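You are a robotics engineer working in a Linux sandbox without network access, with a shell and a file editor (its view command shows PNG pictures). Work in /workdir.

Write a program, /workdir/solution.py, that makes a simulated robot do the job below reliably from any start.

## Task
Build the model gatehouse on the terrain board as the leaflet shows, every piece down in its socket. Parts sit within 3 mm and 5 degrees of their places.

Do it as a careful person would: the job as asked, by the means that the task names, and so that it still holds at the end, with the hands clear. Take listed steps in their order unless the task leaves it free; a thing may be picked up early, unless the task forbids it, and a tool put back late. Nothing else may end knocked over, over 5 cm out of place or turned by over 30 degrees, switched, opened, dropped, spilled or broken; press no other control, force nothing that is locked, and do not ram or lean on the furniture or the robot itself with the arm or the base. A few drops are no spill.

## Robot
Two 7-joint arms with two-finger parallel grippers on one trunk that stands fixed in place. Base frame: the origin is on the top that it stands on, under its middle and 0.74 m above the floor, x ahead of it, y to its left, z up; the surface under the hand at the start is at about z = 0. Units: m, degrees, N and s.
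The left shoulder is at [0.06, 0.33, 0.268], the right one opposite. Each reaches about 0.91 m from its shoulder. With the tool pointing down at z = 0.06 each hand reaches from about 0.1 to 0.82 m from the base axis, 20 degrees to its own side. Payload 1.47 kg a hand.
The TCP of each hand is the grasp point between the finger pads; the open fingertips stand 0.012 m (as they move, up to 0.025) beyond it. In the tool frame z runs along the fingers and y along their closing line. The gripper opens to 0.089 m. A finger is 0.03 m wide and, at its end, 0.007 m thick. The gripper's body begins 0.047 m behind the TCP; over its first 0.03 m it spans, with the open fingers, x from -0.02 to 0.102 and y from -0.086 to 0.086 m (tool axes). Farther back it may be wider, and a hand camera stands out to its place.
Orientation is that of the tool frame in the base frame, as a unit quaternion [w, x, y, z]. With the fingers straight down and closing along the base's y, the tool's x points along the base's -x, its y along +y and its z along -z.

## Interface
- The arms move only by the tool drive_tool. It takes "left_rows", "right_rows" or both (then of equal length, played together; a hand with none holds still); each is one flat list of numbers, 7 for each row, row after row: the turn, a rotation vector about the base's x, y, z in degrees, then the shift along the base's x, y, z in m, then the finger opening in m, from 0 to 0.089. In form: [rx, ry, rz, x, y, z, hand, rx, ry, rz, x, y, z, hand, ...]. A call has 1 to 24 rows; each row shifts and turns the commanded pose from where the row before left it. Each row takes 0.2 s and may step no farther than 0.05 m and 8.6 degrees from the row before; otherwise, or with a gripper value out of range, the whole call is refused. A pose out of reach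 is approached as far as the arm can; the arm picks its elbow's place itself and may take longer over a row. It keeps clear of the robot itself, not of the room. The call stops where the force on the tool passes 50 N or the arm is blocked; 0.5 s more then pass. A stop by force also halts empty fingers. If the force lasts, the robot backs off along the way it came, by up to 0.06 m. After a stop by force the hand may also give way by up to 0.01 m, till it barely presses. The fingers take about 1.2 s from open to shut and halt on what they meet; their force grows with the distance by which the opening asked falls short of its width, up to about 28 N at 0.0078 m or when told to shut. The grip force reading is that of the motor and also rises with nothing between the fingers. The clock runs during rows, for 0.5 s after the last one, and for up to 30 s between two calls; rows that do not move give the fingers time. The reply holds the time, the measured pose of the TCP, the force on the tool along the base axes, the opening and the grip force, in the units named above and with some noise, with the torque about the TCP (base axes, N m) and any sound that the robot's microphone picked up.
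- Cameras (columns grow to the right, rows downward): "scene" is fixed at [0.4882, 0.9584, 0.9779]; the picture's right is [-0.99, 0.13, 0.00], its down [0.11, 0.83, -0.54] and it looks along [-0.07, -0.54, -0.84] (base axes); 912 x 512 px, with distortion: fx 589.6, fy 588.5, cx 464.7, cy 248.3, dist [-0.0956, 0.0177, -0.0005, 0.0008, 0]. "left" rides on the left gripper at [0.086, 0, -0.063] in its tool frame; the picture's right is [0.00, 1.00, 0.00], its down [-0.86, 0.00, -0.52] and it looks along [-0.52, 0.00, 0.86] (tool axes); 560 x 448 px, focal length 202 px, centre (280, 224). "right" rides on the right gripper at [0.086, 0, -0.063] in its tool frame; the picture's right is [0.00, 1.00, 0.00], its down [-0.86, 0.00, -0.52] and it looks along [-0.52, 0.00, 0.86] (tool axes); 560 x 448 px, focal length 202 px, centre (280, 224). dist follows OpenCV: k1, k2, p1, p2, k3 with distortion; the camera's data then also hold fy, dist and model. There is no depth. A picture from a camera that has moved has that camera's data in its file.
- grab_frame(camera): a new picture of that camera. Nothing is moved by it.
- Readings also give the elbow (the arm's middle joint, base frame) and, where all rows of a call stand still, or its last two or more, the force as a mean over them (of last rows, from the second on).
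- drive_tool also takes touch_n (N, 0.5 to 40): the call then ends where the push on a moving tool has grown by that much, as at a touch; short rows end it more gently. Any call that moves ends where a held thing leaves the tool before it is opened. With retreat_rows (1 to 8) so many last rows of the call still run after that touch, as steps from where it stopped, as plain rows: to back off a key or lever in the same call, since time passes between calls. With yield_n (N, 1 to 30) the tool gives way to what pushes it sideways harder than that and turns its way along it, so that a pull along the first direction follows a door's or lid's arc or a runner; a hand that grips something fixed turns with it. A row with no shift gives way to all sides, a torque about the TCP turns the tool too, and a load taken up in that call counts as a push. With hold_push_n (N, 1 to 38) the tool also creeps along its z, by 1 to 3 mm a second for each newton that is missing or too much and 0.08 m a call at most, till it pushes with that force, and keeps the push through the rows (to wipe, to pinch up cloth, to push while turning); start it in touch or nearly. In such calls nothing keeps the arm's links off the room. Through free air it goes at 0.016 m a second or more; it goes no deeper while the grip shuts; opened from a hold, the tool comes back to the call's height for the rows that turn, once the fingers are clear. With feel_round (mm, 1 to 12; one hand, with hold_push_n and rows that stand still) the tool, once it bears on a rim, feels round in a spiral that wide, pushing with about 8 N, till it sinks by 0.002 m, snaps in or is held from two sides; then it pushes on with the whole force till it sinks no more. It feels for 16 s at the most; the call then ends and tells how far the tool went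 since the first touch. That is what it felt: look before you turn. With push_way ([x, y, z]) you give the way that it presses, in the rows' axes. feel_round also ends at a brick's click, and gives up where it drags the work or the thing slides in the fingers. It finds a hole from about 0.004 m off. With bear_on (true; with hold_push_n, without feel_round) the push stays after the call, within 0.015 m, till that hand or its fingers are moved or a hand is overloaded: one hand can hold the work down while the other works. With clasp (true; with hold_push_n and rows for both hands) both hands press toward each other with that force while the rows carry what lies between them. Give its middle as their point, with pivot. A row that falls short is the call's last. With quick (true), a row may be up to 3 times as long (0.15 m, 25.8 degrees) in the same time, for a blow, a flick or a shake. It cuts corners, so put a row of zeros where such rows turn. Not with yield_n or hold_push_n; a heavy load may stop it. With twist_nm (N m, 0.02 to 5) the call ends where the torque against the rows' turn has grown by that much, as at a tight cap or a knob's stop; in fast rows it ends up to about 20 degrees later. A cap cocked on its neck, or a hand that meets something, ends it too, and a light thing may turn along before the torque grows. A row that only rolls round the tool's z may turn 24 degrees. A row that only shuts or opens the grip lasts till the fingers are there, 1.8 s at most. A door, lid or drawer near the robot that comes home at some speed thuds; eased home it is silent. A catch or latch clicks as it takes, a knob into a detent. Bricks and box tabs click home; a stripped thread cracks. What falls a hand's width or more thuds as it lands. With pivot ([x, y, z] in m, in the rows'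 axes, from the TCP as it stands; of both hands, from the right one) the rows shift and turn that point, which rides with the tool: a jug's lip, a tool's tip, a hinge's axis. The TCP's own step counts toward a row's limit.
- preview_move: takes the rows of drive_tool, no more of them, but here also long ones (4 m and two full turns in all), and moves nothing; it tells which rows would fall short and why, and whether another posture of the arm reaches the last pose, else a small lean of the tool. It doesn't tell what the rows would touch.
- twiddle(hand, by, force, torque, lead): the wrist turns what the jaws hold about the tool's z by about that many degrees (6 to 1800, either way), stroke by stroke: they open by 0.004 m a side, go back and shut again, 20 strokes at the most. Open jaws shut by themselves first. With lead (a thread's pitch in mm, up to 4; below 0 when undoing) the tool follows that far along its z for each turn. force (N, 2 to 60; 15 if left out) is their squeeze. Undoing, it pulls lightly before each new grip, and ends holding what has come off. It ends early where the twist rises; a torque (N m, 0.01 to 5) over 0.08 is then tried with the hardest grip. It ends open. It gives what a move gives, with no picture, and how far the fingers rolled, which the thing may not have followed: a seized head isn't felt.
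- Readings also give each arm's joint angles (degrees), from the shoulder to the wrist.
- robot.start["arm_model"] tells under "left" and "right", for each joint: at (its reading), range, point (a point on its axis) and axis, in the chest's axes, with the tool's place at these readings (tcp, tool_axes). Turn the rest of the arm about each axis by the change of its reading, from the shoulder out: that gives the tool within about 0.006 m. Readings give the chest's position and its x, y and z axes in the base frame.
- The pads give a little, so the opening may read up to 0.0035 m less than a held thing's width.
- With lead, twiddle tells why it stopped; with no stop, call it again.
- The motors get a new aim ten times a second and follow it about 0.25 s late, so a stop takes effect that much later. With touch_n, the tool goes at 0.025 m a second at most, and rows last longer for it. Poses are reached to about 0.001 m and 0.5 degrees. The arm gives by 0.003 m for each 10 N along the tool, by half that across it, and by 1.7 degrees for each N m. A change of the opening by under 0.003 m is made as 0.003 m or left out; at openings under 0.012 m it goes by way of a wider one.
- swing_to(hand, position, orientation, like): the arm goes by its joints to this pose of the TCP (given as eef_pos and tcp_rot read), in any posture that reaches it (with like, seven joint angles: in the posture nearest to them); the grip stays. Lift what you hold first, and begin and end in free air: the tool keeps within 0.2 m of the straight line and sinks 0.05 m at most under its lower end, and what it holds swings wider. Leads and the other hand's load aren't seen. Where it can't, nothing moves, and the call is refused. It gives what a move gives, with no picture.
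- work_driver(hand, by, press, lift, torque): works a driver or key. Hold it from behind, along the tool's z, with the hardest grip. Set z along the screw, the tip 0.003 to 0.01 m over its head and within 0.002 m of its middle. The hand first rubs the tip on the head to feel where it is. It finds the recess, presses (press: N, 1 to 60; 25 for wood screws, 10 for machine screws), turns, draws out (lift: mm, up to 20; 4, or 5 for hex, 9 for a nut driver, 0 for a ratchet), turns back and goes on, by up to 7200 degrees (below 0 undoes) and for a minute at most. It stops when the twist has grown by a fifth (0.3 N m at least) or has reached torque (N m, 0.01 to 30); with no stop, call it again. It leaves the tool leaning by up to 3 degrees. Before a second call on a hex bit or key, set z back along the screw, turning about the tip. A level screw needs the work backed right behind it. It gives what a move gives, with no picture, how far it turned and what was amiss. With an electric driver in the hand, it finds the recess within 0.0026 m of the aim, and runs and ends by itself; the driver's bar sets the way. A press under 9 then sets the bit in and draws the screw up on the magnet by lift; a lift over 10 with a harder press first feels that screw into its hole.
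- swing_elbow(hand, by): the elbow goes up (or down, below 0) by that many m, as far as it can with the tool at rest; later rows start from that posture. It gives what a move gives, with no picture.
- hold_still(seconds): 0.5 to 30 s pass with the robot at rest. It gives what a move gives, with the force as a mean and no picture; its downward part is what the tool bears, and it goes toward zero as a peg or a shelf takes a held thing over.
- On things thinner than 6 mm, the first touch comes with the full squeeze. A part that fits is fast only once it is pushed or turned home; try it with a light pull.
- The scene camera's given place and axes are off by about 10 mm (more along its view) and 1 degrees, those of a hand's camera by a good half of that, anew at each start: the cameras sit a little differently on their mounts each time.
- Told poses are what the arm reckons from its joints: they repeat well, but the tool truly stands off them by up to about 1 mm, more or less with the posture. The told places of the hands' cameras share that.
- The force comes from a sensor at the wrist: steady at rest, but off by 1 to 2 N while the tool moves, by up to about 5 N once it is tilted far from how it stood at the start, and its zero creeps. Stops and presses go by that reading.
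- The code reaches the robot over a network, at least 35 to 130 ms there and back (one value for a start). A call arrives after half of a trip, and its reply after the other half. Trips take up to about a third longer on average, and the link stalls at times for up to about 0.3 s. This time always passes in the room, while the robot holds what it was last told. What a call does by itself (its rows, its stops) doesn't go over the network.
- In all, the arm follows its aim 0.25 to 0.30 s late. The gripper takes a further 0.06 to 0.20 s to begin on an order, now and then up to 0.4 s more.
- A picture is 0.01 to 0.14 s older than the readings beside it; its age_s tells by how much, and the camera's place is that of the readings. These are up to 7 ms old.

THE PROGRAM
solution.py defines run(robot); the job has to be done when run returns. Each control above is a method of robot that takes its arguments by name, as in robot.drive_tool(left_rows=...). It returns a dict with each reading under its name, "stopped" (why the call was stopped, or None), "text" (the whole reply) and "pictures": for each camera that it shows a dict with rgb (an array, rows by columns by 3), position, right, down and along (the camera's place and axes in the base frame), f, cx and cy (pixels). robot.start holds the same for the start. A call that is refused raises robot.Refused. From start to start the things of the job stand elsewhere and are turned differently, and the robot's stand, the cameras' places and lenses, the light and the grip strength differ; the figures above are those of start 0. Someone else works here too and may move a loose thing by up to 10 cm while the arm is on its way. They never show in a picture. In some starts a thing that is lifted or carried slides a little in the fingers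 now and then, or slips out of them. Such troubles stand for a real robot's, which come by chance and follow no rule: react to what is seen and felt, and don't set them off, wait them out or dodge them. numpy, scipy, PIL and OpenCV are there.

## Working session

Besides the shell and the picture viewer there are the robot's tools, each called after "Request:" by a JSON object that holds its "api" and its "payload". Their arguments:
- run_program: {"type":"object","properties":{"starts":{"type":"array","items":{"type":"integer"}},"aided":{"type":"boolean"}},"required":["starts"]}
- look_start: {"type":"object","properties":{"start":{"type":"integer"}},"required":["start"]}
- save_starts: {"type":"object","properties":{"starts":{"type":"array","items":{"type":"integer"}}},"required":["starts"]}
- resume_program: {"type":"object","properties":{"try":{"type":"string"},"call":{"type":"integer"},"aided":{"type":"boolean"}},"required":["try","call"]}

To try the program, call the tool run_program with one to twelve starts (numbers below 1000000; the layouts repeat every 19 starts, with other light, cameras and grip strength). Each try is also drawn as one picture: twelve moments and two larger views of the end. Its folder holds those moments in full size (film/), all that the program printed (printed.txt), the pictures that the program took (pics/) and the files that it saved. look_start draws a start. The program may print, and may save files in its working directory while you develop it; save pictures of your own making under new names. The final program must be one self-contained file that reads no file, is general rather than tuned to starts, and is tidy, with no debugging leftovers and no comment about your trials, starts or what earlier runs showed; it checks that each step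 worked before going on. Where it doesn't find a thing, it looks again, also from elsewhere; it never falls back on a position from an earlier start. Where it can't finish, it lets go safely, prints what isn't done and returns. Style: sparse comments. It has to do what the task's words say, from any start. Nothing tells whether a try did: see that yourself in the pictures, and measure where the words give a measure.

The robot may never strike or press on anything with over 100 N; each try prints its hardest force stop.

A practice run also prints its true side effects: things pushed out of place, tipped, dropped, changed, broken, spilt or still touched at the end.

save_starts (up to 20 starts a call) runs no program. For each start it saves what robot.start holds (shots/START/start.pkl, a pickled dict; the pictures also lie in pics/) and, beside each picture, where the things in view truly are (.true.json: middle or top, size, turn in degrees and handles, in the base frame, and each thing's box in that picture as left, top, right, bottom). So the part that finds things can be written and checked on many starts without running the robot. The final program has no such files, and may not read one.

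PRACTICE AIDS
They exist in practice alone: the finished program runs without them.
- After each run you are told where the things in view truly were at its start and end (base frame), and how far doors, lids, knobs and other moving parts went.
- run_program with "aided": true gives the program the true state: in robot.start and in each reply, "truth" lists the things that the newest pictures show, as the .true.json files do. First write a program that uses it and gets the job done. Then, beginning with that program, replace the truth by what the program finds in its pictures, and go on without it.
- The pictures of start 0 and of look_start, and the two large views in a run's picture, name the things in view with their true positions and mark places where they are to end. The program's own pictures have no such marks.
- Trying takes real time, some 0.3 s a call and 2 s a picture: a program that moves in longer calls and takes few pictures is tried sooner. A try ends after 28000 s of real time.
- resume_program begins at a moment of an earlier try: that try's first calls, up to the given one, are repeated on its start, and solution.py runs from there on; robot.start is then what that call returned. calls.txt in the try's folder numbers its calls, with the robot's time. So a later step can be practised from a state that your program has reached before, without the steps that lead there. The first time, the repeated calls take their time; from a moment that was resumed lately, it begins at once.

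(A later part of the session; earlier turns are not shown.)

```bash
cd /workdir && sed -n 1,290p src/f_survey.py
```

```text
# ---------------------------------------------------------------- finding things

AIM = unit(np.array([-0.28, 0, 0.96]))
CELL = 0.01
TABLE = grid(np.arange(-0.8, 1.4, CELL), np.arange(-1.3, 1.3, CELL))
LEAFLET_HEIGHT, LOOSE_HEIGHT = 0.275, 0.09
DOUBTFUL, SURE, LIKELIER = 0.45, 0.58, 0.05


def layer(height):
    """The table and all up to that height over it, with room left for the shoulders."""
    boxes = box(4, 4, -0.5, min(height, 0.15), None)
    if height > 0.15:
        boxes += pierced(box(4, 4, 0, height, None), [(0.34, 0.34, *SHOULDER[hand][:2]) for hand in HANDS])
    return Solid.boxes(*(np.array([b[k:k + 3] for b in boxes]) for k in (0, 3)))


def find_board(views):
    cells = TABLE + BOARD_TOP * MM * UP
    green = ndimage.uniform_filter(on_plane(views, cells, lambda view: view.like('green'), reach=2)[0], 23)
    for cell in peaks(green, 25, 0.08, 3):
        for view in best_views(views, cells[cell], count=3):
            T = search(BOARD, spun(np.eye(4), TABLE[cell], step=4 * DEG), patch(0.056, 0.007), [view])[0][1]
            board = settle(Thing(BOARD, T), [view], (), (0.7, 0.7, 4, 8, 8, 8))
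            if min(evidence(board, [view])) > 0.45:
                return Thing(BOARD, raised(level(board.T), -board.T[2, 3]))


def find_leaflet(views, board):
    """It stands somewhere behind the board and faces it."""
    starts = [board.T @ pose((x, 0.36, 0), rot(2, yaw * DEG)) @ LEAFLET_LEAN
              for x in (-0.15, 0, 0.15) for yaw in range(-30, 31, 3)]
    points = apply(board.T @ pose((0, 0.36, 0)) @ LEAFLET_LEAN, LEAFLET.inner * [1.4, 1, 1])
    views = sorted(views, key=lambda view: -view.shows(points).mean())[:4]
    T = search(LEAFLET, starts, patch(0.09, 0.009), views)[0][1]
    leaflet = settle(Thing(LEAFLET, T), views, (), (0, 0, 4, 10, 10, 0), (8, 5, 3, 2))
    return leaflet if evidence(leaflet, views)[1] > 0.45 else None


def find_top(views, things):
    """The table's top: the rectangle that holds the most wood, as a pose and its half sides."""
    wood, weight = on_plane(views, TABLE, lambda view: view.like('wood'), things, reach=1.5)
    worth = np.where(weight > 0, np.where(wood > 0.7, 1, -0.6), -0.05)
    steps = np.arange(-1.5, 1.5, CELL)
    middle, best = TABLE[worth > 0].mean(0), (-np.inf,)
    for T in pose(middle, rot(2, np.arange(90) * DEG)):
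        cells = (apply(T, grid(steps, steps)) - TABLE[0, 0]) / CELL
        turned = ndimage.map_coordinates(worth, (cells[..., 0], cells[..., 1]), order=0, cval=-1)
        spans = [(len(steps) // 2 - 30, len(steps) // 2 + 30)] * 2
        for axis in (0, 1) * 2:
            run = np.r_[0, np.moveaxis(turned, axis, 0)[:, slice(*spans[1 - axis])].sum(1).cumsum()]
            end = np.argmax(run - np.minimum.accumulate(run))
            spans[axis] = np.argmin(run[:end + 1]), end
        if run[end] - run[spans[1][0]] > best[0]:
            ends = steps[0] + (np.array(spans) - 0.5) * CELL
            best = run[end] - run[spans[1][0]], T @ pose((*ends.mean(1), 0)), np.ptp(ends, axis=1) / 2
    return best[1:]


def sighting(view, board):
    """The view, some points of the board and the pixels at which they show."""
    if view.shows(apply(board.T, BOARD.inner)).mean() < 0.5 or length(view.T[:3, 3] - board.middle) > 0.55:
        return None
    starts = [board.T]
    if view.camera.slack > MM:
        starts = [raised(board.T, z * MM) @ pose(R=rot(2, a * DEG)) for a in (-3, 0, 3) for z in (-14, -7, 0, 7, 14)]
        starts = [T for _, T in search(BOARD, starts, patch(0.04, 0.004), [view])[:3]]
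    fits = [settle(Thing(BOARD, T), [view], (), (2, 2, 3, 10, 10, 10), (8, 5, 3, 2, 1.5, 1.5)) for T in starts]
    seen = max(fits, key=lambda fit: evidence(fit, [view])[0])
    if evidence(seen, [view])[0] > 0.68:
        points = visible_edges(view, seen, limit=150)[0]
        return view, apply(inverse(seen.T), points), view.project(points)


def calibrate(sightings, board):
    """Finds how each hand camera sits on its mount, and the board with it."""
    cameras = list(dict.fromkeys(view.camera for view, *_ in sightings))
    spread = np.r_[np.array([0.1, 0.1, 5, 20, 20, 1]), np.tile([1, 1, 1, 8, 8, 8], len(cameras))]
    spread *= np.tile([DEG] * 3 + [MM] * 3, len(cameras) + 1)

    def misfit(x):
        T, *fixes = map(twist, (x * spread).reshape(-1, 6))
        for camera, fix in zip(cameras, fixes):
            camera.fix = fix
        return np.hstack([x] + [(view.project(apply(board.T @ T, p)) - uv).ravel() / 2 for view, p, uv in sightings])

    x = least_squares(misfit, np.zeros(len(spread)), loss='soft_l1').x
    misfit(x)
    for camera in cameras:
        camera.slack = MM
    return Thing(BOARD, board.T @ twist((x * spread)[:6]))


def merit(thing, views, others):
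    edge, colour = evidence(thing, views, others)
    return edge * np.sqrt(colour)


def heat_map(views, ground, cells, measure, heights, things):
    heat = np.zeros(cells.shape)
    heat[cells] = on_plane(views, ground[cells] + np.outer(heights, UP)[:, None], measure, things, reach=0.6)[0].mean(0)
    return heat


def guesses(shape, rests, views, ground, cells, things, count):
    """Where on these cells of the ground a thing of this shape may rest, each with its merit."""
    height = 2 * min(apply(rest, shape.middle)[2] for rest in rests)
    heat = heat_map(views, ground, cells, lambda view: view.clutter * LIKENESS[shape.body_colours].max(0)[view.codes],
                    np.multiply([0.2, 0.5, 0.8], height), things)
    offsets = patch(max(0.024, 0.5 * shape.size[:2].max()), 0.003)
    for cell in peaks(ndimage.gaussian_filter(heat, shape.size[:2].min() / CELL / 4), 5, 0.12, count):
        near = best_views(views, ground[cell] + height / 2 * UP, things, 3)
        for rest in rests if near else ():
            starts = spun(rest, ground[cell], 2 * np.pi / (len(shape.turns) if abs(rest[2, 2]) > 0.99 else 1))
            for _, T in search(shape, starts, offsets, near)[:2]:
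                fit = settle(Thing(shape, T), near, things)
                yield merit(fit, near, things), fit


def tumbled(guess, views, things):
    """Poses near a guess, at any height and slant, each with its merit."""
    shape, middle, random = guess.shape, pose(guess.shape.middle), np.random.default_rng(0)
    starts = pose(guess.middle, Rotation.random(2000 // len(shape.turns), random).as_matrix()) @ inverse(middle)
    found = search(shape, starts, cube(0.016, 0.008), views)
    for keep, angle, step in ((40, 7 * DEG, 0.004), (15, 3 * DEG, 0.002)):
        wobbles = middle @ pose(R=Rotation.from_rotvec(random.normal(0, angle, (12, 3))).as_matrix()) @ inverse(middle)
        found = search(shape, np.vstack([T @ wobbles for _, T in found[:keep]]), cube(2 * step, step), views)
    for _, T in search(shape, [guess.T], cube(0.012, 0.002), views) + found[:30:3]:
        fit = settle(settle(Thing(shape, T), views, things, (8, 8, 8, 5, 5, 5)), views, things, (4, 4, 4, 3, 3, 3))
        yield merit(fit, views, things), fit
        if flat := laid_down(fit):
            flat = settle(flat, views, things)
            yield merit(flat, views, things) + LIKELIER, flat


def laid_down(thing):
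    """The thing flat on the table or on the board, if it nearly lies so."""
    shape, pivot = thing.shape, pose(thing.middle)
    up = max((thing.T[:3, :3] @ (rest @ turn)[2, :3] for rest in shape.rests for turn in shape.turns), key=lambda up: up[2])
    T = pivot @ pose(R=Rotation.align_vectors([UP], [up])[0].as_matrix()) @ inverse(pivot) @ thing.T
    sink = min(apply(T, shape.corners)[:, 2].min() - [0, BOARD_TOP * MM], key=abs)
    if up[2] > np.cos(6 * DEG) and abs(sink) < 3.5 * MM:
        return Thing(shape, raised(T, -sink))


def clearance(thing, others):
    near = [other.shape.solid.at(other.T) for other in others if thing.bounds.gap(other.bounds) < 0.01]
    return thing.shape.solid.at(thing.T).gap(Solid.join(near))[0] if near else 0.01


def overlaps(thing, others):
    return clearance(thing, others) < -4 * MM


def can_rest(thing, others):
    """Whether it touches the table or another thing without reaching into them."""
    return abs(min(apply(thing.T, thing.shape.corners)[:, 2].min(), clearance(thing, others))) < 3.5 * MM


def beside(things, distance):
    """The cells of the table that lie within a distance of the things."""
    near = np.zeros(TABLE.shape[:2], bool)
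    for thing in things:
        near |= outside(apply(inverse(thing.T), TABLE + thing.middle[2] * UP) - thing.shape.middle, thing.shape.size / 2) < distance
    return near


def sort_out(wanted, views, cells, things):
    """The upright things of the wanted shapes that the views show."""
    wanted, found = list(wanted), []
    for floor in (0.55, 0.45, 0.4):
        options = [guess for shape in dict.fromkeys(wanted) for guess in guesses(
            shape, shape.rests[:1], views, TABLE, cells & ~beside(found, 0.008), things + found, 3 + 2 * wanted.count(shape))]
        for worth, thing in sorted(options, key=lambda guess: -guess[0]):
            if worth > floor and thing.shape in wanted and not overlaps(thing, things + found):
                wanted.remove(thing.shape)
                found.append(thing)
    return found


class Table:
    """What is known of the table, and the looks that find it out."""

    def __init__(self, arms):
        self.arms, self.active, self.rests = arms, None, {}
        self.views = [arms.view(hand, arms.robot.start['pictures'].get(hand)) for hand in HANDS]
        self.board = self.leaflet = self.top = self.half_sides = None
        self.loose, self.lost, self.placed, self.walls, self.unknown, self.bad_tools = [], [], {}, [], [], []
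        self.unseen_height = 0

    def things(self, but=()):
        return [t for t in (self.board, self.leaflet, *self.placed.values(), *self.loose) if t and t not in but]

    def room(self, but=(), unseen_height=None):
        """All but the arms. What has not just been seen may stand anywhere, up to some height."""
        solids = [layer(self.unseen_height if unseen_height is None else unseen_height), MAST, *self.walls, *self.unknown]
        solids += [thing.bounds for thing in self.things(but)]
        return Solid.join(solids + [LEAFLET_STAND.at(self.leaflet.T)] if self.leaflet else solids)

    def hides(self, point, eyes, but=(), skip=0.008):
        """For each eye, whether a thing stands between it and the point."""
        ways = unit(eyes - point)[:, None] * np.arange(skip, 0.14, 0.008)[:, None]
        return Solid(pose(point + ways), 0.0).gap(Solid.join([thing.bounds for thing in self.things(but)]), 0.002) < 0

    def other_arm(self, hand):
        """The other arm once it has made way, with the berth that the robot gives it."""
        other = OTHER[hand]
        body = self.arms.body(other, self.rests.get(other) if self.active == other else None)
        return body.grown(np.where(body.frames[0, :, 2, 3] > 0.24, OTHER_BERTH, OWN_BERTH))

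    def world(self, hand):
        return self.room() + self.other_arm(hand)

    def find_walls(self, doubt):
        """Shuts off all that lies beyond the top, except at the front where one would sit."""
        self.top, self.half_sides = find_top(self.views, [self.leaflet] if self.leaflet else [])
        self.walls = []
        for k in range(4):
            side = self.top @ pose(R=rot(2, k * np.pi / 2))
            shoulders = apply(inverse(side), np.array(list(SHOULDER.values())))[:, 0].max() + 0.148
            if not self.board or side[:3, 0] @ self.board.T[:3, 1] > -0.7:
                beyond = pose((max(self.half_sides[k % 2] - doubt, shoulders) + 0.5, 0, 0))
                self.walls.append(Solid((side @ beyond)[None], (0.5, 3, 2)))

    def choose_rests(self):
        """For each arm a posture in which it is out of the other one's way."""
        turns = np.tile(rot(2, np.arange(-165, 166, 15) * DEG), (2, 1, 1))
        offsets = np.repeat([[0.3, 0, 0.17], [0.3, 0, 0.3]], len(turns) // 2, 0)
        for hand in HANDS:
            tools = pose(SHOULDER[hand] + (turns @ offsets[..., None])[..., 0], turns @ rot(2, np.pi) @ TOOL_DOWN)
            q, spots = np.array([min(postures(hand, T), key=strain) for T in tools]), tools[:, :3, 3] * [1, 1, 0]
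            world = self.room() + STANDS[OTHER[hand]]
            away = np.minimum(length(spots - self.board.middle), length(spots - SHOULDER[OTHER[hand]] * [1, 1, 0]) - 0.25)
            worth = np.minimum(away, 0.55) - 0.06 * np.abs(q[:, 0]) + 40 * self.arms.gaps(hand, q, world)
            for self.rests[hand] in q[np.argsort(-worth)]:
                with suppress(Trouble):
                    self.arms.route(hand, self.rests[hand], world)
                    break

    def inset(self, points):
        """How far within the top's edge the points lie."""
        return -outside(apply(inverse(self.top), points)[..., :2], self.half_sides)

    def route(self, hand, q):
        """A clear way to a posture. What the hand holds stays over the table if it can."""
        arms, world = self.arms, self.world(hand)
        if arms.held[hand]:
            ends = self.inset(link_frames(hand, np.array([arms.joints(hand), q]))[-1][:, :3, 3])
            with suppress(Trouble):
                return arms.route(hand, q, world, lambda points: self.inset(points) > min(*ends, 0.13) - 0.01)
        return arms.route(hand, q, world)

    def make_way(self):
        hand = self.active
        if hand in self.rests:
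            self.arms.go(hand, self.route(hand, self.rests[hand]))
        self.active = None

    def go(self, hand, q):
        if self.active != hand:
            self.make_way()
            self.active = hand
        self.arms.go(hand, self.route(hand, q))

    def look(self, point, distance, hands=HANDS, earlier=()):
        """A view of the point, from another side than the earlier views; None if no hand gets there."""
        yaws, tilts = (a.ravel() for a in np.meshgrid(np.arange(0, 360, 30) * DEG, np.arange(-30, 61, 15) * DEG))
        R = rot(2, yaws) @ rot(1, tilts) @ TOOL_DOWN
        tools = pose(point - R @ (CAMERA + AIM * distance), R)
        cost = 2 * np.arccos(-R[:, 2] @ AIM) ** 2 + 0.5 * tilts ** 2
        if self.placed:
            cost += 1.5 * self.hides(point, point - R @ AIM, skip=0.045)
        for view in earlier:
            cost += 2 * np.exp(-(length(R @ AIM - unit(point - view.T[:3, 3])) / 0.3) ** 2)
            cost += 0.7 * np.maximum(R[:, :, 1] @ view.T[:3, 0], 0) ** 2
        sight = Solid.rod(CAMERA + AIM * 0.04, CAMERA + AIM * max(distance - 0.14, 0.05), 0.015).at(tools)
        options = []
        for hand in hands:
            world = self.world(hand)
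            clear = (gripper(self.arms.opening(hand)).at(tools).gap(world) > MARGIN) & (sight.gap(world + STANDS[hand]) > 0)
            found = [np.zeros((0, 8))]
            for k in np.flatnonzero(clear):
                q = postures(hand, tools[k])
                total = cost[k] + strain(q) + 0.5 * length((q - self.arms.joints(hand)) * LEVERS) + 0.7 * (hand != self.active)
                found.append(np.column_stack([total, q])[np.argsort(total)[:6:2]])
            found = np.vstack(found)
            options += [(row[0], hand, row[1:]) for row in found[self.arms.gaps(hand, found[:, 1:], world) > MARGIN]]
        for _, hand, q in sorted(options, key=lambda option: option[0])[:12:3]:
            try:
                self.go(hand, q)
```

```bash
cd /workdir && sed -n 290,530p src/f_survey.py
```

```text
                self.go(hand, q)
            except Trouble:
                continue
            return self.picture(hand)

    def picture(self, hand):
        self.arms.pause()
        return self.arms.view(hand)

    def look_round(self, hand):
        arms = self.arms
        arms.drive(hand, raised(arms.tool(hand), max(0.37 - arms.tool(hand)[2, 3], 0.01)), step=0.03)
        q = arms.joints(hand)
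        for turn in np.array([120, 0, -120]) * np.copysign(DEG, q[6]):
            try:
                arms.go(hand, self.route(hand, np.r_[q[:6], turn]))
                self.views.append(self.picture(hand))
            except Trouble:
                continue

    def take_bearings(self):
        for hand in HANDS:
            self.look_round(hand)
        self.unseen_height = LEAFLET_HEIGHT
        spots = list(grid(np.arange(0.3, 0.7, 0.3), np.arange(-0.6, 0.7, 0.3)).reshape(-1, 3))
        while True:
            self.board = self.board or find_board(self.views)
            self.leaflet = self.board and find_leaflet(self.views, self.board)
            self.find_walls(0.015)
            if self.leaflet or not spots:
                break
            self.views += filter(None, [self.look(spots.pop(), 0.45)])
        if not self.leaflet:
            raise Trouble('the board and its leaflet were not found')
        self.unseen_height = LOOSE_HEIGHT
        self.choose_rests()

    def sight_board(self, hand):
        sightings, earlier = [], []
        for distance in (0.26, 0.22, 0.26, 0.22, 0.3, 0.3):
            view = len(sightings) < 4 and self.look(self.board.middle, distance, [hand], earlier)
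            if view:
                earlier.append(view)
                sightings += filter(None, [sighting(view, self.board)])
        self.views += earlier
        return sightings

    def cover(self, wanted, hands, views):
        """Adds views until the wanted cells are seen twice from near by."""
        cells, wanted, new = TABLE + 0.025 * UP, wanted.copy(), list(views)
        times = np.zeros(wanted.shape)
        while True:
            for view in new:
                near = length(cells - view.T[:3, 3]) < 0.43
                times[near] += view.shows(cells[near], [self.leaflet, *self.placed.values()])
            lack = wanted * np.maximum(2 - times, 0)
            urge = ndimage.gaussian_filter(lack, 7) * ndimage.binary_opening(lack, np.ones((3, 3)))
            if not urge.any():
                return views
            point = TABLE[np.unravel_index(urge.argmax(), urge.shape)]
            wanted &= length(TABLE - point) > 0.06
            new = list(filter(None, [self.look(point, 0.28, hands, best_views(views, point, count=2))]))
            views += new

    def open_top(self, inset):
        """The cells of the table's top on which something loose can stand."""
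        cells = self.inset(TABLE) > inset
        fixed = Solid.join([MAST, *STANDS.values(), self.board.bounds, self.leaflet.bounds, LEAFLET_STAND.at(self.leaflet.T)])
        cells[cells] = Solid(pose(TABLE[cells] + 0.02 * UP)[:, None], 0.0).gap(fixed, inset + MM) > inset
        return cells

    def survey(self):
        self.take_bearings()
        sightings, self.active = [], HANDS[1]
        for hand in HANDS:
            sightings += self.sight_board(hand)
            self.board = calibrate(sightings, self.board)
            self.find_walls(0.005)
            own = length(TABLE - SHOULDER[hand]) <= length(TABLE - SHOULDER[OTHER[hand]])
            self.cover(own & self.open_top(0.025) & (length(TABLE - self.board.middle) < 0.48), [hand], self.views)
        self.board = calibrate(list(filter(None, (sighting(view, self.board) for view in self.views))), self.board)
        self.leaflet = find_leaflet(self.views, self.board) or self.leaflet
        self.find_walls(0.005)
        self.take_stock()
        self.views.clear()

    def take_stock(self):
        cells = self.open_top(0.015) & (length(TABLE - self.board.middle) < 0.6)
        missing = [step.shape for step in STEPS if step.shape is not PORTCULLIS] + [BLOCK]
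        for _ in range(3):
            found = sort_out(missing, self.views, cells & ~beside(self.loose, 0.008), self.things())
            self.loose += found
            for thing in found:
                if self.confirm(thing):
                    missing.remove(thing.shape)
                else:
                    self.loose.remove(thing)
            self.note_unknown()
            if not missing:
                break
            for solid in sorted(self.unknown, key=lambda solid: length(solid.frames[0, 0, :3, 3] - self.board.middle))[:3]:
                point = solid.frames[0, 0, :3, 3]
                self.views += filter(None, [self.look(point, 0.22, earlier=best_views(self.views, point, count=2))])
        for block in [thing for thing in self.loose if thing.shape is BLOCK]:
            self.loose.append(Thing(PORTCULLIS, block.T @ IN_BLOCK))
        self.note_unknown()

    def confirm(self, thing):
        """Looks closer at a thing unless the views leave no doubt."""
        others = self.things([thing])
        near = best_views(self.views, thing.middle, others, 3)
        if len(near) > 1 and length(near[1].T[:3, 3] - thing.middle) < 0.45 and merit(thing, near, others) > 0.53:
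            return True
        view = self.look(thing.middle, 0.2, earlier=near[:1])
        self.views += filter(None, [view])
        return not view or self.sees(thing, view)

    def note_unknown(self):
        """Marks what else stands on the table."""
        cells = self.open_top(0.05) & ~beside(self.loose, 0.02)
        heat = heat_map(self.views, TABLE, cells, lambda view: view.clutter, [0.005, 0.02], self.things())
        labels, count = ndimage.label(ndimage.binary_opening(heat > 0.7, np.ones((3, 3))))
        self.unknown = []
        for k in range(count):
            middle, sides, angle = cv2.minAreaRect(TABLE[labels == k + 1][:, :2].astype(np.float32))
            self.unknown.append(Solid(pose((*middle, 0.025), rot(2, angle * DEG))[None], np.r_[np.add(sides, 0.02), 0.05] / 2))

    def sees(self, thing, view, floor=0.45):
        """Whether the view shows the thing about where it was; if so, its place is brought up to date."""
        others, pivot = self.things([thing]), pose(thing.middle)
        starts = pivot @ pose(R=rot(2, np.arange(-8, 9, 4) * DEG)) @ inverse(pivot) @ thing.T
        fits = [settle(Thing(thing.shape, T), [view], others)
                for T in (thing.T, search(thing.shape, starts, patch(0.009, 0.0015), [view])[0][1])]
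        worth = [merit(fit, [view], others) for fit in fits]
        best = int(worth[1] > worth[0] + 0.04)
        if worth[best] > floor:
            thing.T = fits[best].T
        return worth[best] > floor

    def lose(self, thing):
        self.loose.remove(thing)
        self.lost.append(thing)

    def recheck(self, view, but=()):
        """The loose things that should show in the view and do not; they count as lost."""
        near = [thing for thing in self.loose if thing not in but and length(thing.middle - view.T[:3, 3]) < 0.3
                and share_seen(view, thing, self.things([thing])) > 0.8]
        gone = [thing for thing in near if not self.sees(thing, view, 0.3)]
        for thing in gone:
            self.lose(thing)
        return gone

    def check_round(self, piece, view):
        """Makes sure that the piece and its neighbours are still where they were."""
        gone = self.recheck(view, [piece])
        if not self.sees(piece, view, 0.4):
            self.lose(piece)
            gone.append(piece)
        if gone:
            raise Trouble(f'the {gone[-1].shape.name} is not where it was')

    def see_model(self, view, point, others=()):
        """Brings the model's place up to date and gives what remains of its offset in this view."""
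        model, pivot = [self.board, *self.placed.values()], pose(point)
        motion = align(model, [view], [*self.loose, *others], pivot, (0.4, 0.4, 2, 4, 4, 1.5), (8, 5, 3, 2, 1.5))
        seen = motion @ pivot
        flat = raised(level(seen), point[2] - seen[2, 3]) @ inverse(pivot)
        moved = evidence(Thing(BOARD, motion @ self.board.T), [view], [*self.things([self.board]), *others])[0] < 0.38
        if moved:
            flat = (find_board([view]) or self.board).T @ inverse(self.board.T)
        for thing in model:
            thing.T = flat @ thing.T
        if moved:
            raise Trouble('the board is not where it was')
        return motion @ inverse(flat)

    def tied(self, view, point):
        """The view, shifted so that it shows the model exactly at its known place."""
        view.told = inverse(self.see_model(view, point)) @ view.told
        return view

    def ground(self):
        return TABLE + beside([self.board], 0)[..., None] * BOARD_TOP * MM * UP

    def study(self, guess, views):
        """Looks at a guess from near by; gives the thing as it really lies, if it is there, and its merit."""
        shape, looks, near = guess.shape, [], []
        for _ in range(5):
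            if len(near) < 3 and (view := self.look(guess.middle, 0.21, earlier=looks)):
                looks.append(view)
                self.recheck(view)
                near += [view] * int(share_seen(view, guess, self.things()) > 0.5)
        things = self.things()
        near += best_views(views, guess.middle, things, 3 - len(near))
        views += looks
        if len(near) < 2:
            return 0, None
        cells = length(TABLE - guess.middle * [1, 1, 0]) < 0.05
        options = [(worth + LIKELIER, thing) for worth, thing in guesses(shape, shape.rests, near, self.ground(), cells, things, 1)
                   if can_rest(thing, things)]
        if max((worth for worth, _ in options), default=0) < 0.78:
            options += [(worth, thing) for worth, thing in tumbled(guess, near, things) if can_rest(thing, things)]
        return max(options, key=lambda option: option[0], default=(0, None))

    def seek(self, lost, hints=()):
        """Looks for a thing in widening circles round its last place, however it lies."""
        shape, distance, ground = lost.shape, length(TABLE - lost.middle * [1, 1, 0]), self.ground()
        top = (self.open_top(0) | beside([self.board], 0.01)) & ~beside(self.placed.values(), -0.005)
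        views, hints, best = [], [lost, *(Thing(shape, T) for T in hints)], (DOUBTFUL, None)
        for radius in (0.05, 0.14, 0.25, 0.45, 0.8):
            known = len(views)
            for view in self.cover(top & (distance < radius) & ~beside(self.loose, -0.005), HANDS, views)[known:]:
                self.recheck(view)
            things = self.things([self.board])
            cells = top & (distance < radius + 0.12) & ~beside(self.loose, -0.005)
            options = [option for option in guesses(shape, shape.rests, views, ground, cells, things, 6)
                       if not overlaps(option[1], things)]
            for hint in hints:
                if near := best_views(views, hint.middle, things, 3):
                    options += [option for option in tumbled(hint, near, things) if can_rest(option[1], self.things())]
            for _ in range(2):
                worth, guess = max(options, key=lambda option: option[0], default=(0, None))
                if worth < 0.25:
                    break
                best = max(best, self.study(guess, views), key=lambda option: option[0])
                if best[0] > SURE:
                    return self.regain(best[1])
                options = [option for option in options if length(option[1].middle - guess.middle) > 0.03]
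                hints = [hint for hint in hints if length(hint.middle - guess.middle) > 0.03]
                top &= length(TABLE - guess.middle * [1, 1, 0]) > 0.02
        if not best[1]:
            raise Trouble(f'a {shape.name} was not found')
        return self.regain(best[1])

    def regain(self, thing):
        self.unknown = [solid for solid in self.unknown if solid.gap(Solid(pose([thing.middle]), 0.0)) > 0]
        self.loose.append(thing)
        return thing
```

```bash
cd /workdir && cat src/g_plan.py
```

```text
# ---------------------------------------------------------------- choosing how to take a piece

PAD = grid(np.arange(-16.5, 17, 3) * MM, np.arange(-46.5, 2, 3) * MM)[..., :2]
LEEWAY, RELEASE, TOUCHING = 0.018, 0.008, 0.0015


Grasps = namedtuple('Grasps', 'tools widths depths costs kinds')
Reach = namedtuple('Reach', 'cost empty laden')
Move = namedtuple('Move', 'cost hand source take target leave')


@lru_cache(None)
def grasps(shape):
    """All ways to pinch a shape, once for each of its turns. A depth tells how far the hand has to back out."""
    lo, hi = (shape.solid.frames[0, :, :3, 3] + sign * shape.solid.halves for sign in (-1, 1))
    cells = grid(*[np.arange(-150, 151) * MM] * 2)[:, :, None, :2] + 0.1 * MM
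    firm = (np.abs(PAD[..., 0]) < 0.014) & (PAD[..., 1] < -MM) & (PAD[..., 1] > -0.03)
    found = []
    for axis in range(4 // len(shape.turns)):
        plane = [1 - axis, 2]
        widths = (((cells > lo[:, plane]) & (cells < hi[:, plane])).all(-1) * 2 * hi[:, axis]).max(-1)
        step = min(0.004, shape.size[1 - axis] / 3)
        span = round((shape.size[1 - axis] / 2 + 0.012) / step)
        tips = grid(np.arange(-span, span + 1) * step, np.arange(-0.0185, shape.size[2] + 0.02, 0.004))[..., :2].reshape(-1, 2)
        for pitch in np.arange(0, 360, 15) * DEG:
            R = rot(2, (1 - axis) * np.pi / 2) @ rot(1, pitch) @ TOOL_DOWN
            points = tips[:, None, None] + PAD @ R[plane][:, [0, 2]].T
            met = widths[tuple(np.moveaxis(np.round(points / MM).astype(int) + 150, -1, 0))]
            width = met.max((1, 2))
            touch = firm & (met > width[:, None, None] - 0.5 * MM)
            k = np.flatnonzero((width > 0) & (touch.sum((1, 2)) >= 3))
            width, touch, points, count = width[k], touch[k], points[k], touch[k].sum((1, 2))
            centre = (points * touch[..., None]).sum((1, 2)) / count[:, None]
            spread = (length(points - centre[:, None, None]) * touch).sum((1, 2)) / count
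            lever = length((centre - shape.balance[plane]) * [1, 0.3])
            tip = tips[k] @ np.eye(3)[plane]
            tools = pose(tip - np.outer(tip_reach(width), R[:, 2]), R)
            depth = tip @ R[:, 2] - (shape.corners @ R[:, 2]).min()
            overlap = (touch * -PAD[..., 1]).max((1, 2))
            cost = ((0.004 + 0.3 * lever) / spread + 6 / count + 0.003 / overlap + 3 * depth
                    + 8 * np.maximum(width - 0.06, 0) + 2 * (width < 0.008))
            good = (gripper(width + RELEASE).at(tools).gap(shape.solid, 0.004) > 0.003) & (cost < (5 if step == 0.004 else 10))
            found.append([a[good] for a in (tools, width, depth + 0.008, cost, np.full(len(k), len(found)))])
    tools, widths, depths, costs, kinds = (np.concatenate(a) for a in zip(*found))
    return Grasps(np.vstack(shape.turns[:, None] @ tools), *(np.tile(a, len(shape.turns)) for a in (widths, depths, costs)),
                  np.hstack([kinds + turn * len(found) for turn in range(len(shape.turns))]))


def rise(solid, world):
    """How far a solid has to go up to be well clear."""
    heights = np.arange(0.01, 0.25, 0.01)
    return heights[np.argmax(np.r_[solid.at(pose(np.outer(heights, UP))).gap(world)[:-1], 1] > MARGIN + 0.002)]


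class Station:
    """A place at which a piece is taken or left, and the grasps that have room there."""

    def __init__(self, table, piece, but, play, ways=None):
        self.table, self.piece, self.grasps = table, piece, ways or grasps(piece.shape)
        self.room, self.aloft = table.room(but, -TOUCHING), table.room(but)
        self.tools = piece.T @ self.grasps.tools
        self.openings = np.minimum(self.grasps.widths + play, WIDE_OPEN)
        self.slant = 2.5 * (1 + self.tools[:, 2, 2])
        k = np.flatnonzero(self.slant < 2.6)
        k = k[fingers(self.grasps.widths[k]).at(self.tools[k]).gap(self.room, 0.003) > 0.002]
        gap = gripper(self.openings[k]).at(self.tools[k]).gap(self.room + COLUMNS, 0.008)
        self.costs = np.full(len(self.tools), np.inf)
        self.costs[k] = np.where(gap > 0.002, self.slant[k] + 1.5 * (1 - gap / 0.008) ** 2, np.inf)
        k = np.flatnonzero(np.isfinite(self.costs))
        eyes = (self.tools[k] @ np.r_[CAMERA, 1])[:, :3]
        for point in apply(piece.T, piece.shape.inner[:8]) + 0.012 * UP:
            self.costs[k] += 0.25 * table.hides(point, eyes, but)
        for tool in table.bad_tools:
            self.costs += 2 * ((length((self.tools - tool)[:, :3, 3]) < 0.03) & (length(turn_between(self.tools, tool)) < 20 * DEG))
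        self.reach = lru_cache(None)(self.reach)

    def reach(self, hand, k):
        """The best way for an arm to get there with this grasp: its postures aloft, empty and laden."""
        tool, q = self.tools[k], postures(hand, self.tools[k])
        if not len(q):
            return None
        empty, laden = gripper(self.openings[k]), gripper(self.grasps.widths[k]).at(tool) + self.piece.bounds
        away, lift = backed(tool, self.grasps.depths[k]), rise(laden, self.aloft)
        ways = ([tool, backed(tool, self.grasps.depths[k] / 2), away,
                 raised(away, rise(empty.at(away), self.aloft + self.piece.bounds))],
                [raised(tool, share * lift) for share in (0.33, 0.67, 1)])
        if empty.at(np.vstack(ways)).gap(self.room).min() < 0.002:
            return None
        q, other = q[np.argsort(strain(q))[:24:2]], self.table.other_arm(hand)
        cost, ends = np.zeros(len(q)), [q] * 2
        for n, way in enumerate(ways):
            for T in way:
                ends[n], arrived = follow(hand, ends[n], T)
                frames = link_frames(hand, ends[n])
                solid = empty.at(frames[-1])
                gap = np.minimum(arm_gap(hand, frames, solid, self.room + other), solid.gap(other))
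                tight = 2 * (1 - gap / 0.03) ** 2 + 2000 * np.maximum(0.009 - gap, 0)
                cost = np.maximum(cost, np.where(arrived & (gap > 0.003), strain(ends[n]) + tight, np.inf))
                if cost.min() == np.inf:
                    return None
        return Reach(cost.min(), *(end[cost.argmin()] for end in ends))

    def in_reach(self):
        return any(self.reach(hand, k) for k in np.argsort(self.costs)[:np.isfinite(self.costs).sum()] for hand in HANDS)


def best_move(source, target, variants=1):
    """The best way to carry a piece from one station to another, if there is any."""
    ways, options, best = source.grasps, [], None
    count = len(ways.tools)
    for shift in range(0, count, count // len(source.piece.shape.turns)):
        cost = ways.costs + source.costs + np.roll(target.costs, -shift)
        order = np.argsort(cost)[:np.isfinite(cost).sum()]
        for kind in np.unique(ways.kinds[order]):
            options += [(cost[k], k, (k + shift) % count) for k in order[ways.kinds[order] == kind][:variants]]
    for (cost, take, leave), hand in itertools.product(sorted(options), HANDS):
        if best and cost + 0.3 > best.cost:
            break
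        if len(postures(hand, source.tools[take])) and (end := target.reach(hand, leave)) and (start := source.reach(hand, take)):
            cost += 0.5 * (start.cost + end.cost) + 0.3 * length((start.laden - end.laden) * LEVERS)
            cost += 0.3 * (hand != source.table.active)
            if not best or cost < best.cost:
                best = Move(cost, hand, source, take, target, leave)
    return best


def free_stations(table, piece):
    """Places on the table at which a piece can be left for a while, the roomiest and handiest first."""
    shape, cells = piece.shape, table.open_top(0.06) & (length(TABLE - table.board.middle) < 0.47)
    room = np.zeros(cells.shape)
    room[cells] = Solid(pose(TABLE[cells] + 0.02 * UP)[:, None], 0.0).gap(table.room([piece], -1), 0.11)
    awkward = np.abs(np.array([length(TABLE - SHOULDER[hand]) for hand in HANDS]) - 0.53)
    worth = 1 + room - 0.2 * awkward.min(0) - 0.1 * awkward.max(0) - 0.05 * length(TABLE - piece.middle)
    spots = peaks(worth * (room > shape.radius + 0.01), 15, 0, 6)
    for rest, spot in itertools.product(shape.rests, spots):
        for T in spun(rest, TABLE[spot], 2 * np.pi / (len(shape.turns) if abs(rest[2, 2]) > 0.99 else 1), 45 * DEG):
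            yield Station(table, Thing(shape, T), [piece], RELEASE)


def ledges(table, piece):
    """Places at which a flat piece juts out over the board's edge, so that a slanted hand can take it."""
    shape = piece.shape
    for rest in shape.rests:
        if 2 * apply(rest, shape.middle)[2] < 0.015:
            jutting = pose((0.02 - shape.size[2] / 2, 0, BOARD_TOP * MM), rot(2, -np.arctan2(rest[1, 2], rest[0, 2]))) @ rest
            for x, y, angle in ((-125, -65, 180), (125, -65, 0), (-75, -105, 270), (75, -105, 270)):
                thing = Thing(shape, table.board.T @ pose((x * MM, y * MM, 0), rot(2, angle * DEG)) @ jutting)
                if clearance(thing, table.things([piece, table.board])) > 0.005:
                    yield Station(table, thing, [piece], RELEASE)


def detour(source, goal):
    """A move to a place on the table from which the piece gets to its goal, or at least to some new place."""
    table, piece, whole, half = source.table, source.piece, [], []
    if goal and not goal.in_reach():
        raise Trouble(f'no hand gets to the socket of the {goal.piece.shape.name}')
    if not source.in_reach():
        return None
    for station in itertools.chain(ledges(table, piece) if goal else (), free_stations(table, piece)):
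        if move := best_move(source, station):
            if onward := best_move(station, goal, 4) if goal else move:
                whole.append(move._replace(cost=move.cost + onward.cost))
            half.append(move._replace(cost=move.cost + 100 + 5 * table.arms.random.random()))
            if len(whole) > 3:
                break
    return min(whole + half, key=lambda move: move.cost, default=None)


def presses(piece):
    """Ways to set the shut fingers on a piece's top, in the form of grasps."""
    spots = visible_faces(piece.middle + UP, piece)[0][:16]
    yaws, tilts = (a.ravel() for a in np.meshgrid(np.arange(0, 360, 30) * DEG, np.arange(-30, 31, 15) * DEG))
    tips = pose(R=rot(2, yaws) @ rot(1, tilts) @ TOOL_DOWN) @ pose(np.outer(np.sign(tilts), [0.015, 0, 0]) - tip_reach(0) * UP)
    costs = np.repeat(40 * length(spots - piece.middle - 0.03 * UP), len(tips))
    return Grasps(inverse(piece.T) @ np.vstack(pose(spots)[:, None] @ tips), 0 * costs, 0 * costs + 0.025, costs, None)


def drag(table, piece):
    """A move that slides a piece, which cannot be taken where it lies, some way into the open."""
    ways, shape, others = presses(piece), piece.shape, table.things([piece])
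    source, targets = Station(table, piece, [piece], 0, ways), []
    for way in rot(2, np.arange(0, 360, 22.5) * DEG)[:, :, 0]:
        path = [Thing(shape, pose(step * way + 2 * MM * UP) @ piece.T) for step in np.arange(0, 0.051, 0.01)]
        gaps = [clearance(thing, others) for thing in path]
        if min(gaps) > min(gaps[0], MM) - MM and table.inset(path[-1].middle) > min(table.inset(piece.middle), 0.06):
            end = Thing(shape, raised(path[-1].T, -2 * MM))
            handy = np.exp(-Station(table, end, [piece], RELEASE).costs).sum() + 1
            targets.append((np.log(handy) + table.arms.random.random(), end))
    for _, end in sorted(targets, key=lambda target: -target[0]):
        target = Station(table, end, [piece], 0, ways)
        costs = ways.costs + source.costs + target.costs
        for k, hand in itertools.product(np.argsort(costs)[:min(np.isfinite(costs).sum(), 60)], HANDS):
            if source.reach(hand, k) and target.reach(hand, k):
                return Move(costs[k], hand, source, k, target, k)
```

```bash
cd /workdir && cat src/h_build.py
```

```text
# ---------------------------------------------------------------- building

HOVER = 0.005
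GUIDED = 0.045  # A piece that is this far in a deep slot may be let go; it slides home by itself.
NUDGES = np.array([(0, 0), (0, 0), (0, 0), (1.2, 0), (-1.2, 0), (0, 1), (0, -1), (2.4, 0), (-2.4, 0)]) * MM
AWKWARD = 7
PATIENCE = 25


def host_of(n):
    """The step whose piece has the socket for piece n; None for the board."""
    return max((k for k in range(n) if np.allclose(STEPS[k].place[:2, 3], STEPS[n].place[:2, 3])), default=None)


class Builder:
    def __init__(self, robot):
        self.arms = Arms(robot)
        self.table = Table(self.arms)
        self.move, self.goal, self.checked = None, None, True

    def due(self):
        return [n for n in range(len(STEPS)) if n not in self.table.placed]

    def seat(self, n):
        """Where piece n belongs, given how the piece that bears it sits."""
        host = host_of(n)
        if host is None:
            return self.table.board.T @ STEPS[n].place
        return self.table.placed[host].T @ inverse(STEPS[host].place) @ STEPS[n].place

    def plan(self, n, pieces):
        """A move for one of the pieces, if there is any, and whether it leads straight to the socket."""
        table, seat = self.table, Thing(STEPS[n].shape, self.seat(n))
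        for play in (LEEWAY, RELEASE):
            ends = [(Station(table, piece, [piece], play), piece.shape is seat.shape and Station(table, seat, [piece], RELEASE))
                    for piece in pieces]
            moves = [(move, True) for source, socket in ends if socket and (move := best_move(source, socket, 4))]
            if all(move.cost > AWKWARD for move, _ in moves):
                moves += [(move, False) for source, socket in ends if (move := detour(source, socket))]
            if moves:
                return min(moves, key=lambda option: option[0].cost)
        return None, False

    def approach(self, *goals, step=0.02, touch=5):
        if self.arms.drive(self.move.hand, *goals, step=step, touch_n=touch):
            raise Trouble('the hand met something')

    def withdraw(self):
        arms, hand, room = self.arms, self.move.hand, self.table.room()
        if arms.loaded_gripper(hand).at(arms.tool(hand)).gap(room) < MARGIN - 0.003:
            away = backed(arms.tool(hand), 0 if arms.held[hand] else self.move.source.grasps.depths[self.move.take])
            arms.drive(hand, away, raised(away, rise(arms.loaded_gripper(hand).at(away), room)))

    def come_to_piece(self):
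        """Brings the fingers up to the piece, with a look on the way. From then on its place is in doubt."""
        arms, table, (_, hand, source, k, _, _) = self.arms, self.table, self.move
        piece, grasp, depth = source.piece, source.grasps.tools[k], source.grasps.depths[k]
        self.goal = source.tools[k]
        arms.grip(hand, source.openings[k])
        table.go(hand, source.reach(hand, k).empty)
        table.check_round(piece, table.picture(hand))
        self.approach(backed(piece.T @ grasp, depth + 0.01))
        table.check_round(piece, table.picture(hand))
        table.lose(piece)
        return backed(piece.T @ grasp, depth), piece.T @ grasp

    def slide(self, piece):
        arms, table = self.arms, self.table
        self.move = drag(table, piece)
        if not self.move:
            table.lose(piece)
            raise Trouble(f'there is no way to take the {piece.shape.name}')
        hand, shift = self.move.hand, pose(self.move.target.piece.middle - piece.middle)
        before, tool = self.come_to_piece()
        arms.drive(hand, before, tool, raised(tool, -0.006), step=0.003, touch_n=2)
        arms.drive(hand, shift @ arms.tool(hand), step=0.005, hold_push_n=4)
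        piece.T, self.checked = shift @ piece.T, False

    def take(self):
        arms, table, (_, hand, source, k, _, leave) = self.arms, self.table, self.move
        piece, grasp, width = source.piece, source.grasps.tools[k], source.grasps.widths[k]
        self.approach(*self.come_to_piece(), step=0.004, touch=4)
        tips = apply(piece.T @ grasp, np.array([(x, 0, tip_reach(width)) for x in (-0.015, 0.015)]))
        if 0 < tips[:, 2].min() - apply(piece.T, piece.shape.corners)[:, 2].min() < 3.5 * MM and arms.tool(hand)[2, 2] < -0.9:
            # A flat piece is only caught if the fingertips close right along the ground.
            arms.drive(hand, raised(arms.tool(hand), -0.01), step=0.001, touch_n=2)
            arms.drive(hand, backed(arms.tool(hand), tip_reach(width) - tip_reach(arms.opening(hand))))
        arms.grip(hand, 0)
        if abs(arms.opening(hand) - width) > 0.002:
            arms.grip(hand, source.openings[k])
            raise Trouble(f'the fingers did not close on the {piece.shape.name} as they should')
        table.lost.remove(piece)
        miss = inverse(arms.tool(hand)) @ piece.T @ grasp
        miss = pose(miss[:3, 3] * [1, 0, 1], rot(1, turn_between(np.eye(4), miss)[1]))
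        arms.held[hand], arms.grasped = Thing(piece.shape, miss @ inverse(source.grasps.tools[leave])), width
        self.withdraw()

    def see_held(self, view):
        """Where the view shows the held piece. It can have slid down, or turned, between the pads."""
        held, tool, others = self.arms.held[self.move.hand], view.tool, self.table.things()
        sideways = unit(np.cross(tool[:3, 1], UP))
        pads = pose(apply(tool, 0.01 * UP), np.column_stack([sideways, tool[:3, 1], np.cross(sideways, tool[:3, 1])]))
        kept = tool @ held.T
        pitched = pads @ pose(R=rot(1, np.arange(-24, 25, 3) * DEG)) @ inverse(pads) @ kept
        fits = [Thing(held.shape, kept)]
        for starts, aside in (([kept], 0), (pitched, 0), (pitched, np.arange(-12, 13, 1.5))):
            slides = grid(aside * MM, np.arange(-30, 10) * MM).reshape(-1, 3) @ pads[:3, [0, 2, 1]].T
            fits.append(Thing(held.shape, search(held.shape, starts, slides, [view], others)[0][1]))
        for fit, (pitch, aside) in zip(fits, ((0.6, 0.2), (0.6, 0.1), (2, 0.1), (2, 1))):
            fit.T = align([fit], [view], others, pads, (0.3, pitch, 0.5, aside, 1, 1.5), (3, 2, 1.5)) @ fit.T
        worth = [merit(fit, [view], others) - doubt for fit, doubt in zip(fits, (0, 0.04, 0.13, 0.2))]
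        best = np.argmax(worth) if max(worth) > 0.35 else 0
        if best:
            held.T = inverse(tool) @ fits[best].T
        return fits[best]

    def aim(self, n):
        """The tool's pose with the held piece in its socket, as a picture from here has it."""
        table, view = self.table, self.table.picture(self.move.hand)
        held = self.see_held(view)
        rim = raised(self.seat(n), STEPS[n].depth)[:3, 3]
        seat = table.see_model(view, rim, [held])
        if host := table.placed.get(host_of(n)):
            seen = Thing(host.shape, seat @ host.T)
            seat = align([seen], [view], table.things([host]) + [held], pose(rim), (0, 0, 1, 1, 1, 0.5), (3, 2, 1.5)) @ seat
        seat = raised(level(raised(seat @ self.seat(n), STEPS[n].depth)), -STEPS[n].depth)
        return seat @ inverse(held.T) @ view.tool

    def hover(self, goal, height):
        """Brings the tool over a goal at which it has room, and down to a height above it."""
        arms, hand = self.arms, self.move.hand
        if gripper(arms.opening(hand)).at(raised(goal, max(height - HOVER - GUIDED, 0))).gap(self.table.room(unseen_height=-TOUCHING)) < 0.5 * MM:
            raise Trouble(f'the {arms.held[hand].shape.name} sits badly in the fingers')
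        tool, above = arms.tool(hand), raised(goal, height)
        if (above - tool)[2, 3] > 0:
            arms.drive(hand, raised(tool, (above - tool)[2, 3]))
        elif arms.drive(hand, raised(above, (tool - above)[2, 3]), above, touch_n=4):
            arms.drive(hand, raised(arms.tool(hand), 0.01))

    def insert(self, n):
        arms, hand, depth = self.arms, self.move.hand, STEPS[n].depth
        seated, home = self.aim(n), min(depth / 2, 0.0035) + max(depth - GUIDED, 0)
        for along, across in NUDGES:
            for _ in range(3):
                self.hover(seated, depth + HOVER)
                seated = self.aim(n)
                if np.less(apart(arms.tool(hand), raised(seated, depth + HOVER)), (3 * MM, 3 * DEG)).all():
                    break
            goal = pose(along * np.cross(seated[:3, 1], UP) + across * seated[:3, 1]) @ seated
            above = raised(goal, max((arms.tool(hand) - goal)[2, 3] - 2 * MM, depth + 2 * MM))
            touched = arms.drive(hand, above, raised(goal, -2 * MM), step=0.0015, touch_n=3)
            seated = self.aim(n)
            if touched and host_of(n) is None and home < (arms.tool(hand) - seated)[2, 3] < depth + 1.5 * MM:
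                arms.feel_round(hand)
                seated = self.aim(n)
            short = (arms.tool(hand) - seated)[2, 3]
            if short < home:
                return
            if touched and abs(short - depth) < 0.007:
                lower = short - np.clip(short, depth - 2 * MM, depth + 0.3 * MM)
                self.take_rim_height(lower)
                seated = raised(seated, lower)
        raise Trouble(f'the {STEPS[n].shape.name} does not go into its socket')

    def take_rim_height(self, lower):
        """A piece that meets the rim early hangs lower, and so farther along the camera's ray, than it seemed."""
        held, tool = self.arms.held[self.move.hand], self.arms.tool(self.move.hand)
        ray = (held.T[:3, 3] - CAMERA) * [1, 0, 1]
        held.T = pose(ray * lower / max(-tool[2, :3] @ ray, 0.5 * length(ray))) @ held.T

    def release(self):
        arms, hand = self.arms, self.move.hand
        arms.held[hand] = None
        arms.grip(hand, min(arms.opening(hand) + RELEASE, WIDE_OPEN))
        self.withdraw()

    def place(self, n):
        table, (_, hand, _, _, socket, k) = self.table, self.move
        self.goal = socket.tools[k]
        table.go(hand, socket.reach(hand, k).laden)
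        self.insert(n)
        piece = table.placed[n] = Thing(STEPS[n].shape, self.seat(n))
        self.release()
        self.checked = self.seated(n, [table.tied(table.picture(hand), piece.middle)]) and bool(self.due())

    def set_down(self, station, k):
        arms, table, hand = self.arms, self.table, self.move.hand
        piece = Thing(station.piece.shape, station.tools[k] @ inverse(station.grasps.tools[self.move.leave]))
        self.goal = station.tools[k]
        table.go(hand, station.reach(hand, k).laden)
        goal = piece.T @ inverse(self.see_held(table.picture(hand)).T) @ arms.tool(hand)
        self.hover(goal, 0.025)
        goal = piece.T @ inverse(self.see_held(table.picture(hand)).T) @ arms.tool(hand)
        arms.drive(hand, raised(goal, 0.012), raised(goal, -0.008), step=0.002, touch_n=3)
        table.loose.append(piece)
        self.release()
        table.check_round(piece, table.picture(hand))

    def put_aside(self):
        _, hand, source, take, _, leave = self.move
        count = len(source.tools)
        alike = np.arange(leave, leave + count, count // len(source.piece.shape.turns)) % count
        options = ((station, k) for station in free_stations(self.table, source.piece) for k in alike
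                   if station.costs[k] < 2 + station.slant[k] and station.reach(hand, k))
        self.set_down(*next(options, (source, take)))

    def seated(self, n, views):
        """Whether the views show piece n down in its socket rather than on its rim or askew."""
        piece = self.table.placed[n]
        others, rim = self.table.things([piece]), min(STEPS[n].depth, 0.008)
        down = settle(piece, views, others, (0, 0, 1.2, 0.7, 0.7, 0), (3, 2, 1.5))
        starts = [raised(piece.T, rim)] + [raised(piece.T, rim / 2) @ pose(R=rot(axis, angle * DEG))
                                           for axis in (0, 1) for angle in (-9, 9)]
        fits = [settle(Thing(piece.shape, T), views, others, (3, 3, 3, 2, 2, 1.5)) for T in starts]
        rivals = [merit(fit, views, others) - 0.04 for fit in fits if np.greater(fit.off(down.T), (2.5 * MM, 4 * DEG)).any()]
        if merit(down, views, others) < max([0.42, *rivals]):
            return False
        piece.T = down.T
        return True

    def inspect(self):
        """Looks the model over; what is no longer in its place counts as lost."""
        table, views = self.table, []
        doubted, shown = sorted(table.placed), {n: [] for n in table.placed}
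        for attempt in range(7 if table.placed else 1):
            point = table.placed[doubted[attempt % len(doubted)]].middle if attempt > 2 else table.board.middle + 0.05 * UP
            if view := table.look(point, 0.26, earlier=views):
                views.append(table.tied(view, point))
                for n in doubted:
                    shown[n] += [view] * int(share_seen(view, table.placed[n], table.things([table.placed[n]])) > 0.25)
                doubted = [n for n in doubted if len(shown[n]) < 2 or not self.seated(n, shown[n])]
                if not doubted:
                    break
        if not views:
            raise Trouble('the model cannot be looked at')
        for n in reversed(doubted):
            if shown[n] and n not in map(host_of, table.placed) and not self.seated(n, shown[n]):
                table.lost.append(table.placed.pop(n))
        self.checked = True

    def open_sockets(self, shape):
        return [n for n in self.due() if STEPS[n].shape is shape and host_of(n) not in self.due()]

    def recover(self, lost):
        """Finds a lost thing again; it may have ended up in its socket."""
        table, sockets = self.table, self.open_sockets(lost.shape)
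        hints = [self.seat(n) for n in sockets]
        if lost.shape is PORTCULLIS:
            hints += [block.T @ IN_BLOCK for block in table.loose if block.shape is BLOCK]
        thing = table.seek(lost, [T for T in hints if lost.off(T)[0] > 0.01])
        for n in sockets:
            if n in self.due() and np.less(thing.off(self.seat(n)), (2.5 * MM, 4 * DEG)).all():
                table.loose.remove(thing)
                table.placed[n] = Thing(thing.shape, self.seat(n))

    def fetch(self, n):
        table = self.table
        pieces = [thing for thing in table.loose if thing.shape is STEPS[n].shape]
        if not pieces:
            return self.recover(Thing(STEPS[n].shape, self.seat(n)))
        over_board = Solid.boxes(BOARD.lo.min(0) + 0.01 * UP, BOARD.hi.max(0) + 0.2 * UP).at(table.board.T)
        on_board = [thing for thing in table.loose if thing.bounds.gap(over_board) < 0]
        pieces = [max(on_board, key=lambda thing: thing.middle[2])] if on_board else pieces
        self.move, straight = self.plan(n, pieces)
        if not self.move:
            return self.slide(pieces[0])
        self.take()
        if straight:
            self.place(n)
        else:
            self.set_down(self.move.target, self.move.leave)

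    def get_clear(self):
        arms, hand = self.arms, self.table.active
        if self.move and hand == self.move.hand:
            self.withdraw()
            if arms.held[hand]:
                self.put_aside()
            if arms.asked[hand] == 0:
                arms.grip(hand, arms.grasped)
        self.move = self.goal = None

    def build(self):
        table, tries = self.table, Counter()
        table.survey()
        while self.due() or not self.checked:
            tries[len(table.placed)] += 1
            if tries[len(table.placed)] > PATIENCE:
                raise Trouble('too many attempts came to nothing')
            try:
                self.get_clear()
                if table.lost:
                    self.recover(table.lost.pop(0))
                elif not self.checked:
                    self.inspect()
                else:
                    self.fetch(self.due()[0])
            except Trouble as trouble:
                print(f'Trouble: {trouble}.')
                self.checked = False
                if isinstance(trouble, Dropped):
                    table.lost.append(trouble.piece)
                elif self.goal is not None:
                    table.bad_tools.append(self.goal)

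    def finish(self):
        """Leaves nothing in the hands and gets them away from the model."""
        arms, hand = self.arms, self.table.active
        with suppress(Trouble):
            self.get_clear()
        with suppress(Trouble):
            if hand and arms.held[hand]:
                arms.drive(hand, raised(arms.tool(hand), -arms.tool(hand)[2, 3]), step=0.004, touch_n=3)
                self.release()
        for _ in range(3):
            with suppress(Trouble):
                self.table.make_way()


def run(robot):
    builder = Builder(robot)
    try:
        builder.build()
    except Trouble as trouble:
        print(f'Giving up: {trouble}.')
    builder.finish()
    if builder.due():
        print('Not in place:', ', '.join(STEPS[n].shape.name for n in builder.due()) + '.')
    else:
        print('All pieces are in their sockets.' if builder.checked else 'All pieces are set, but the last check failed.')
```

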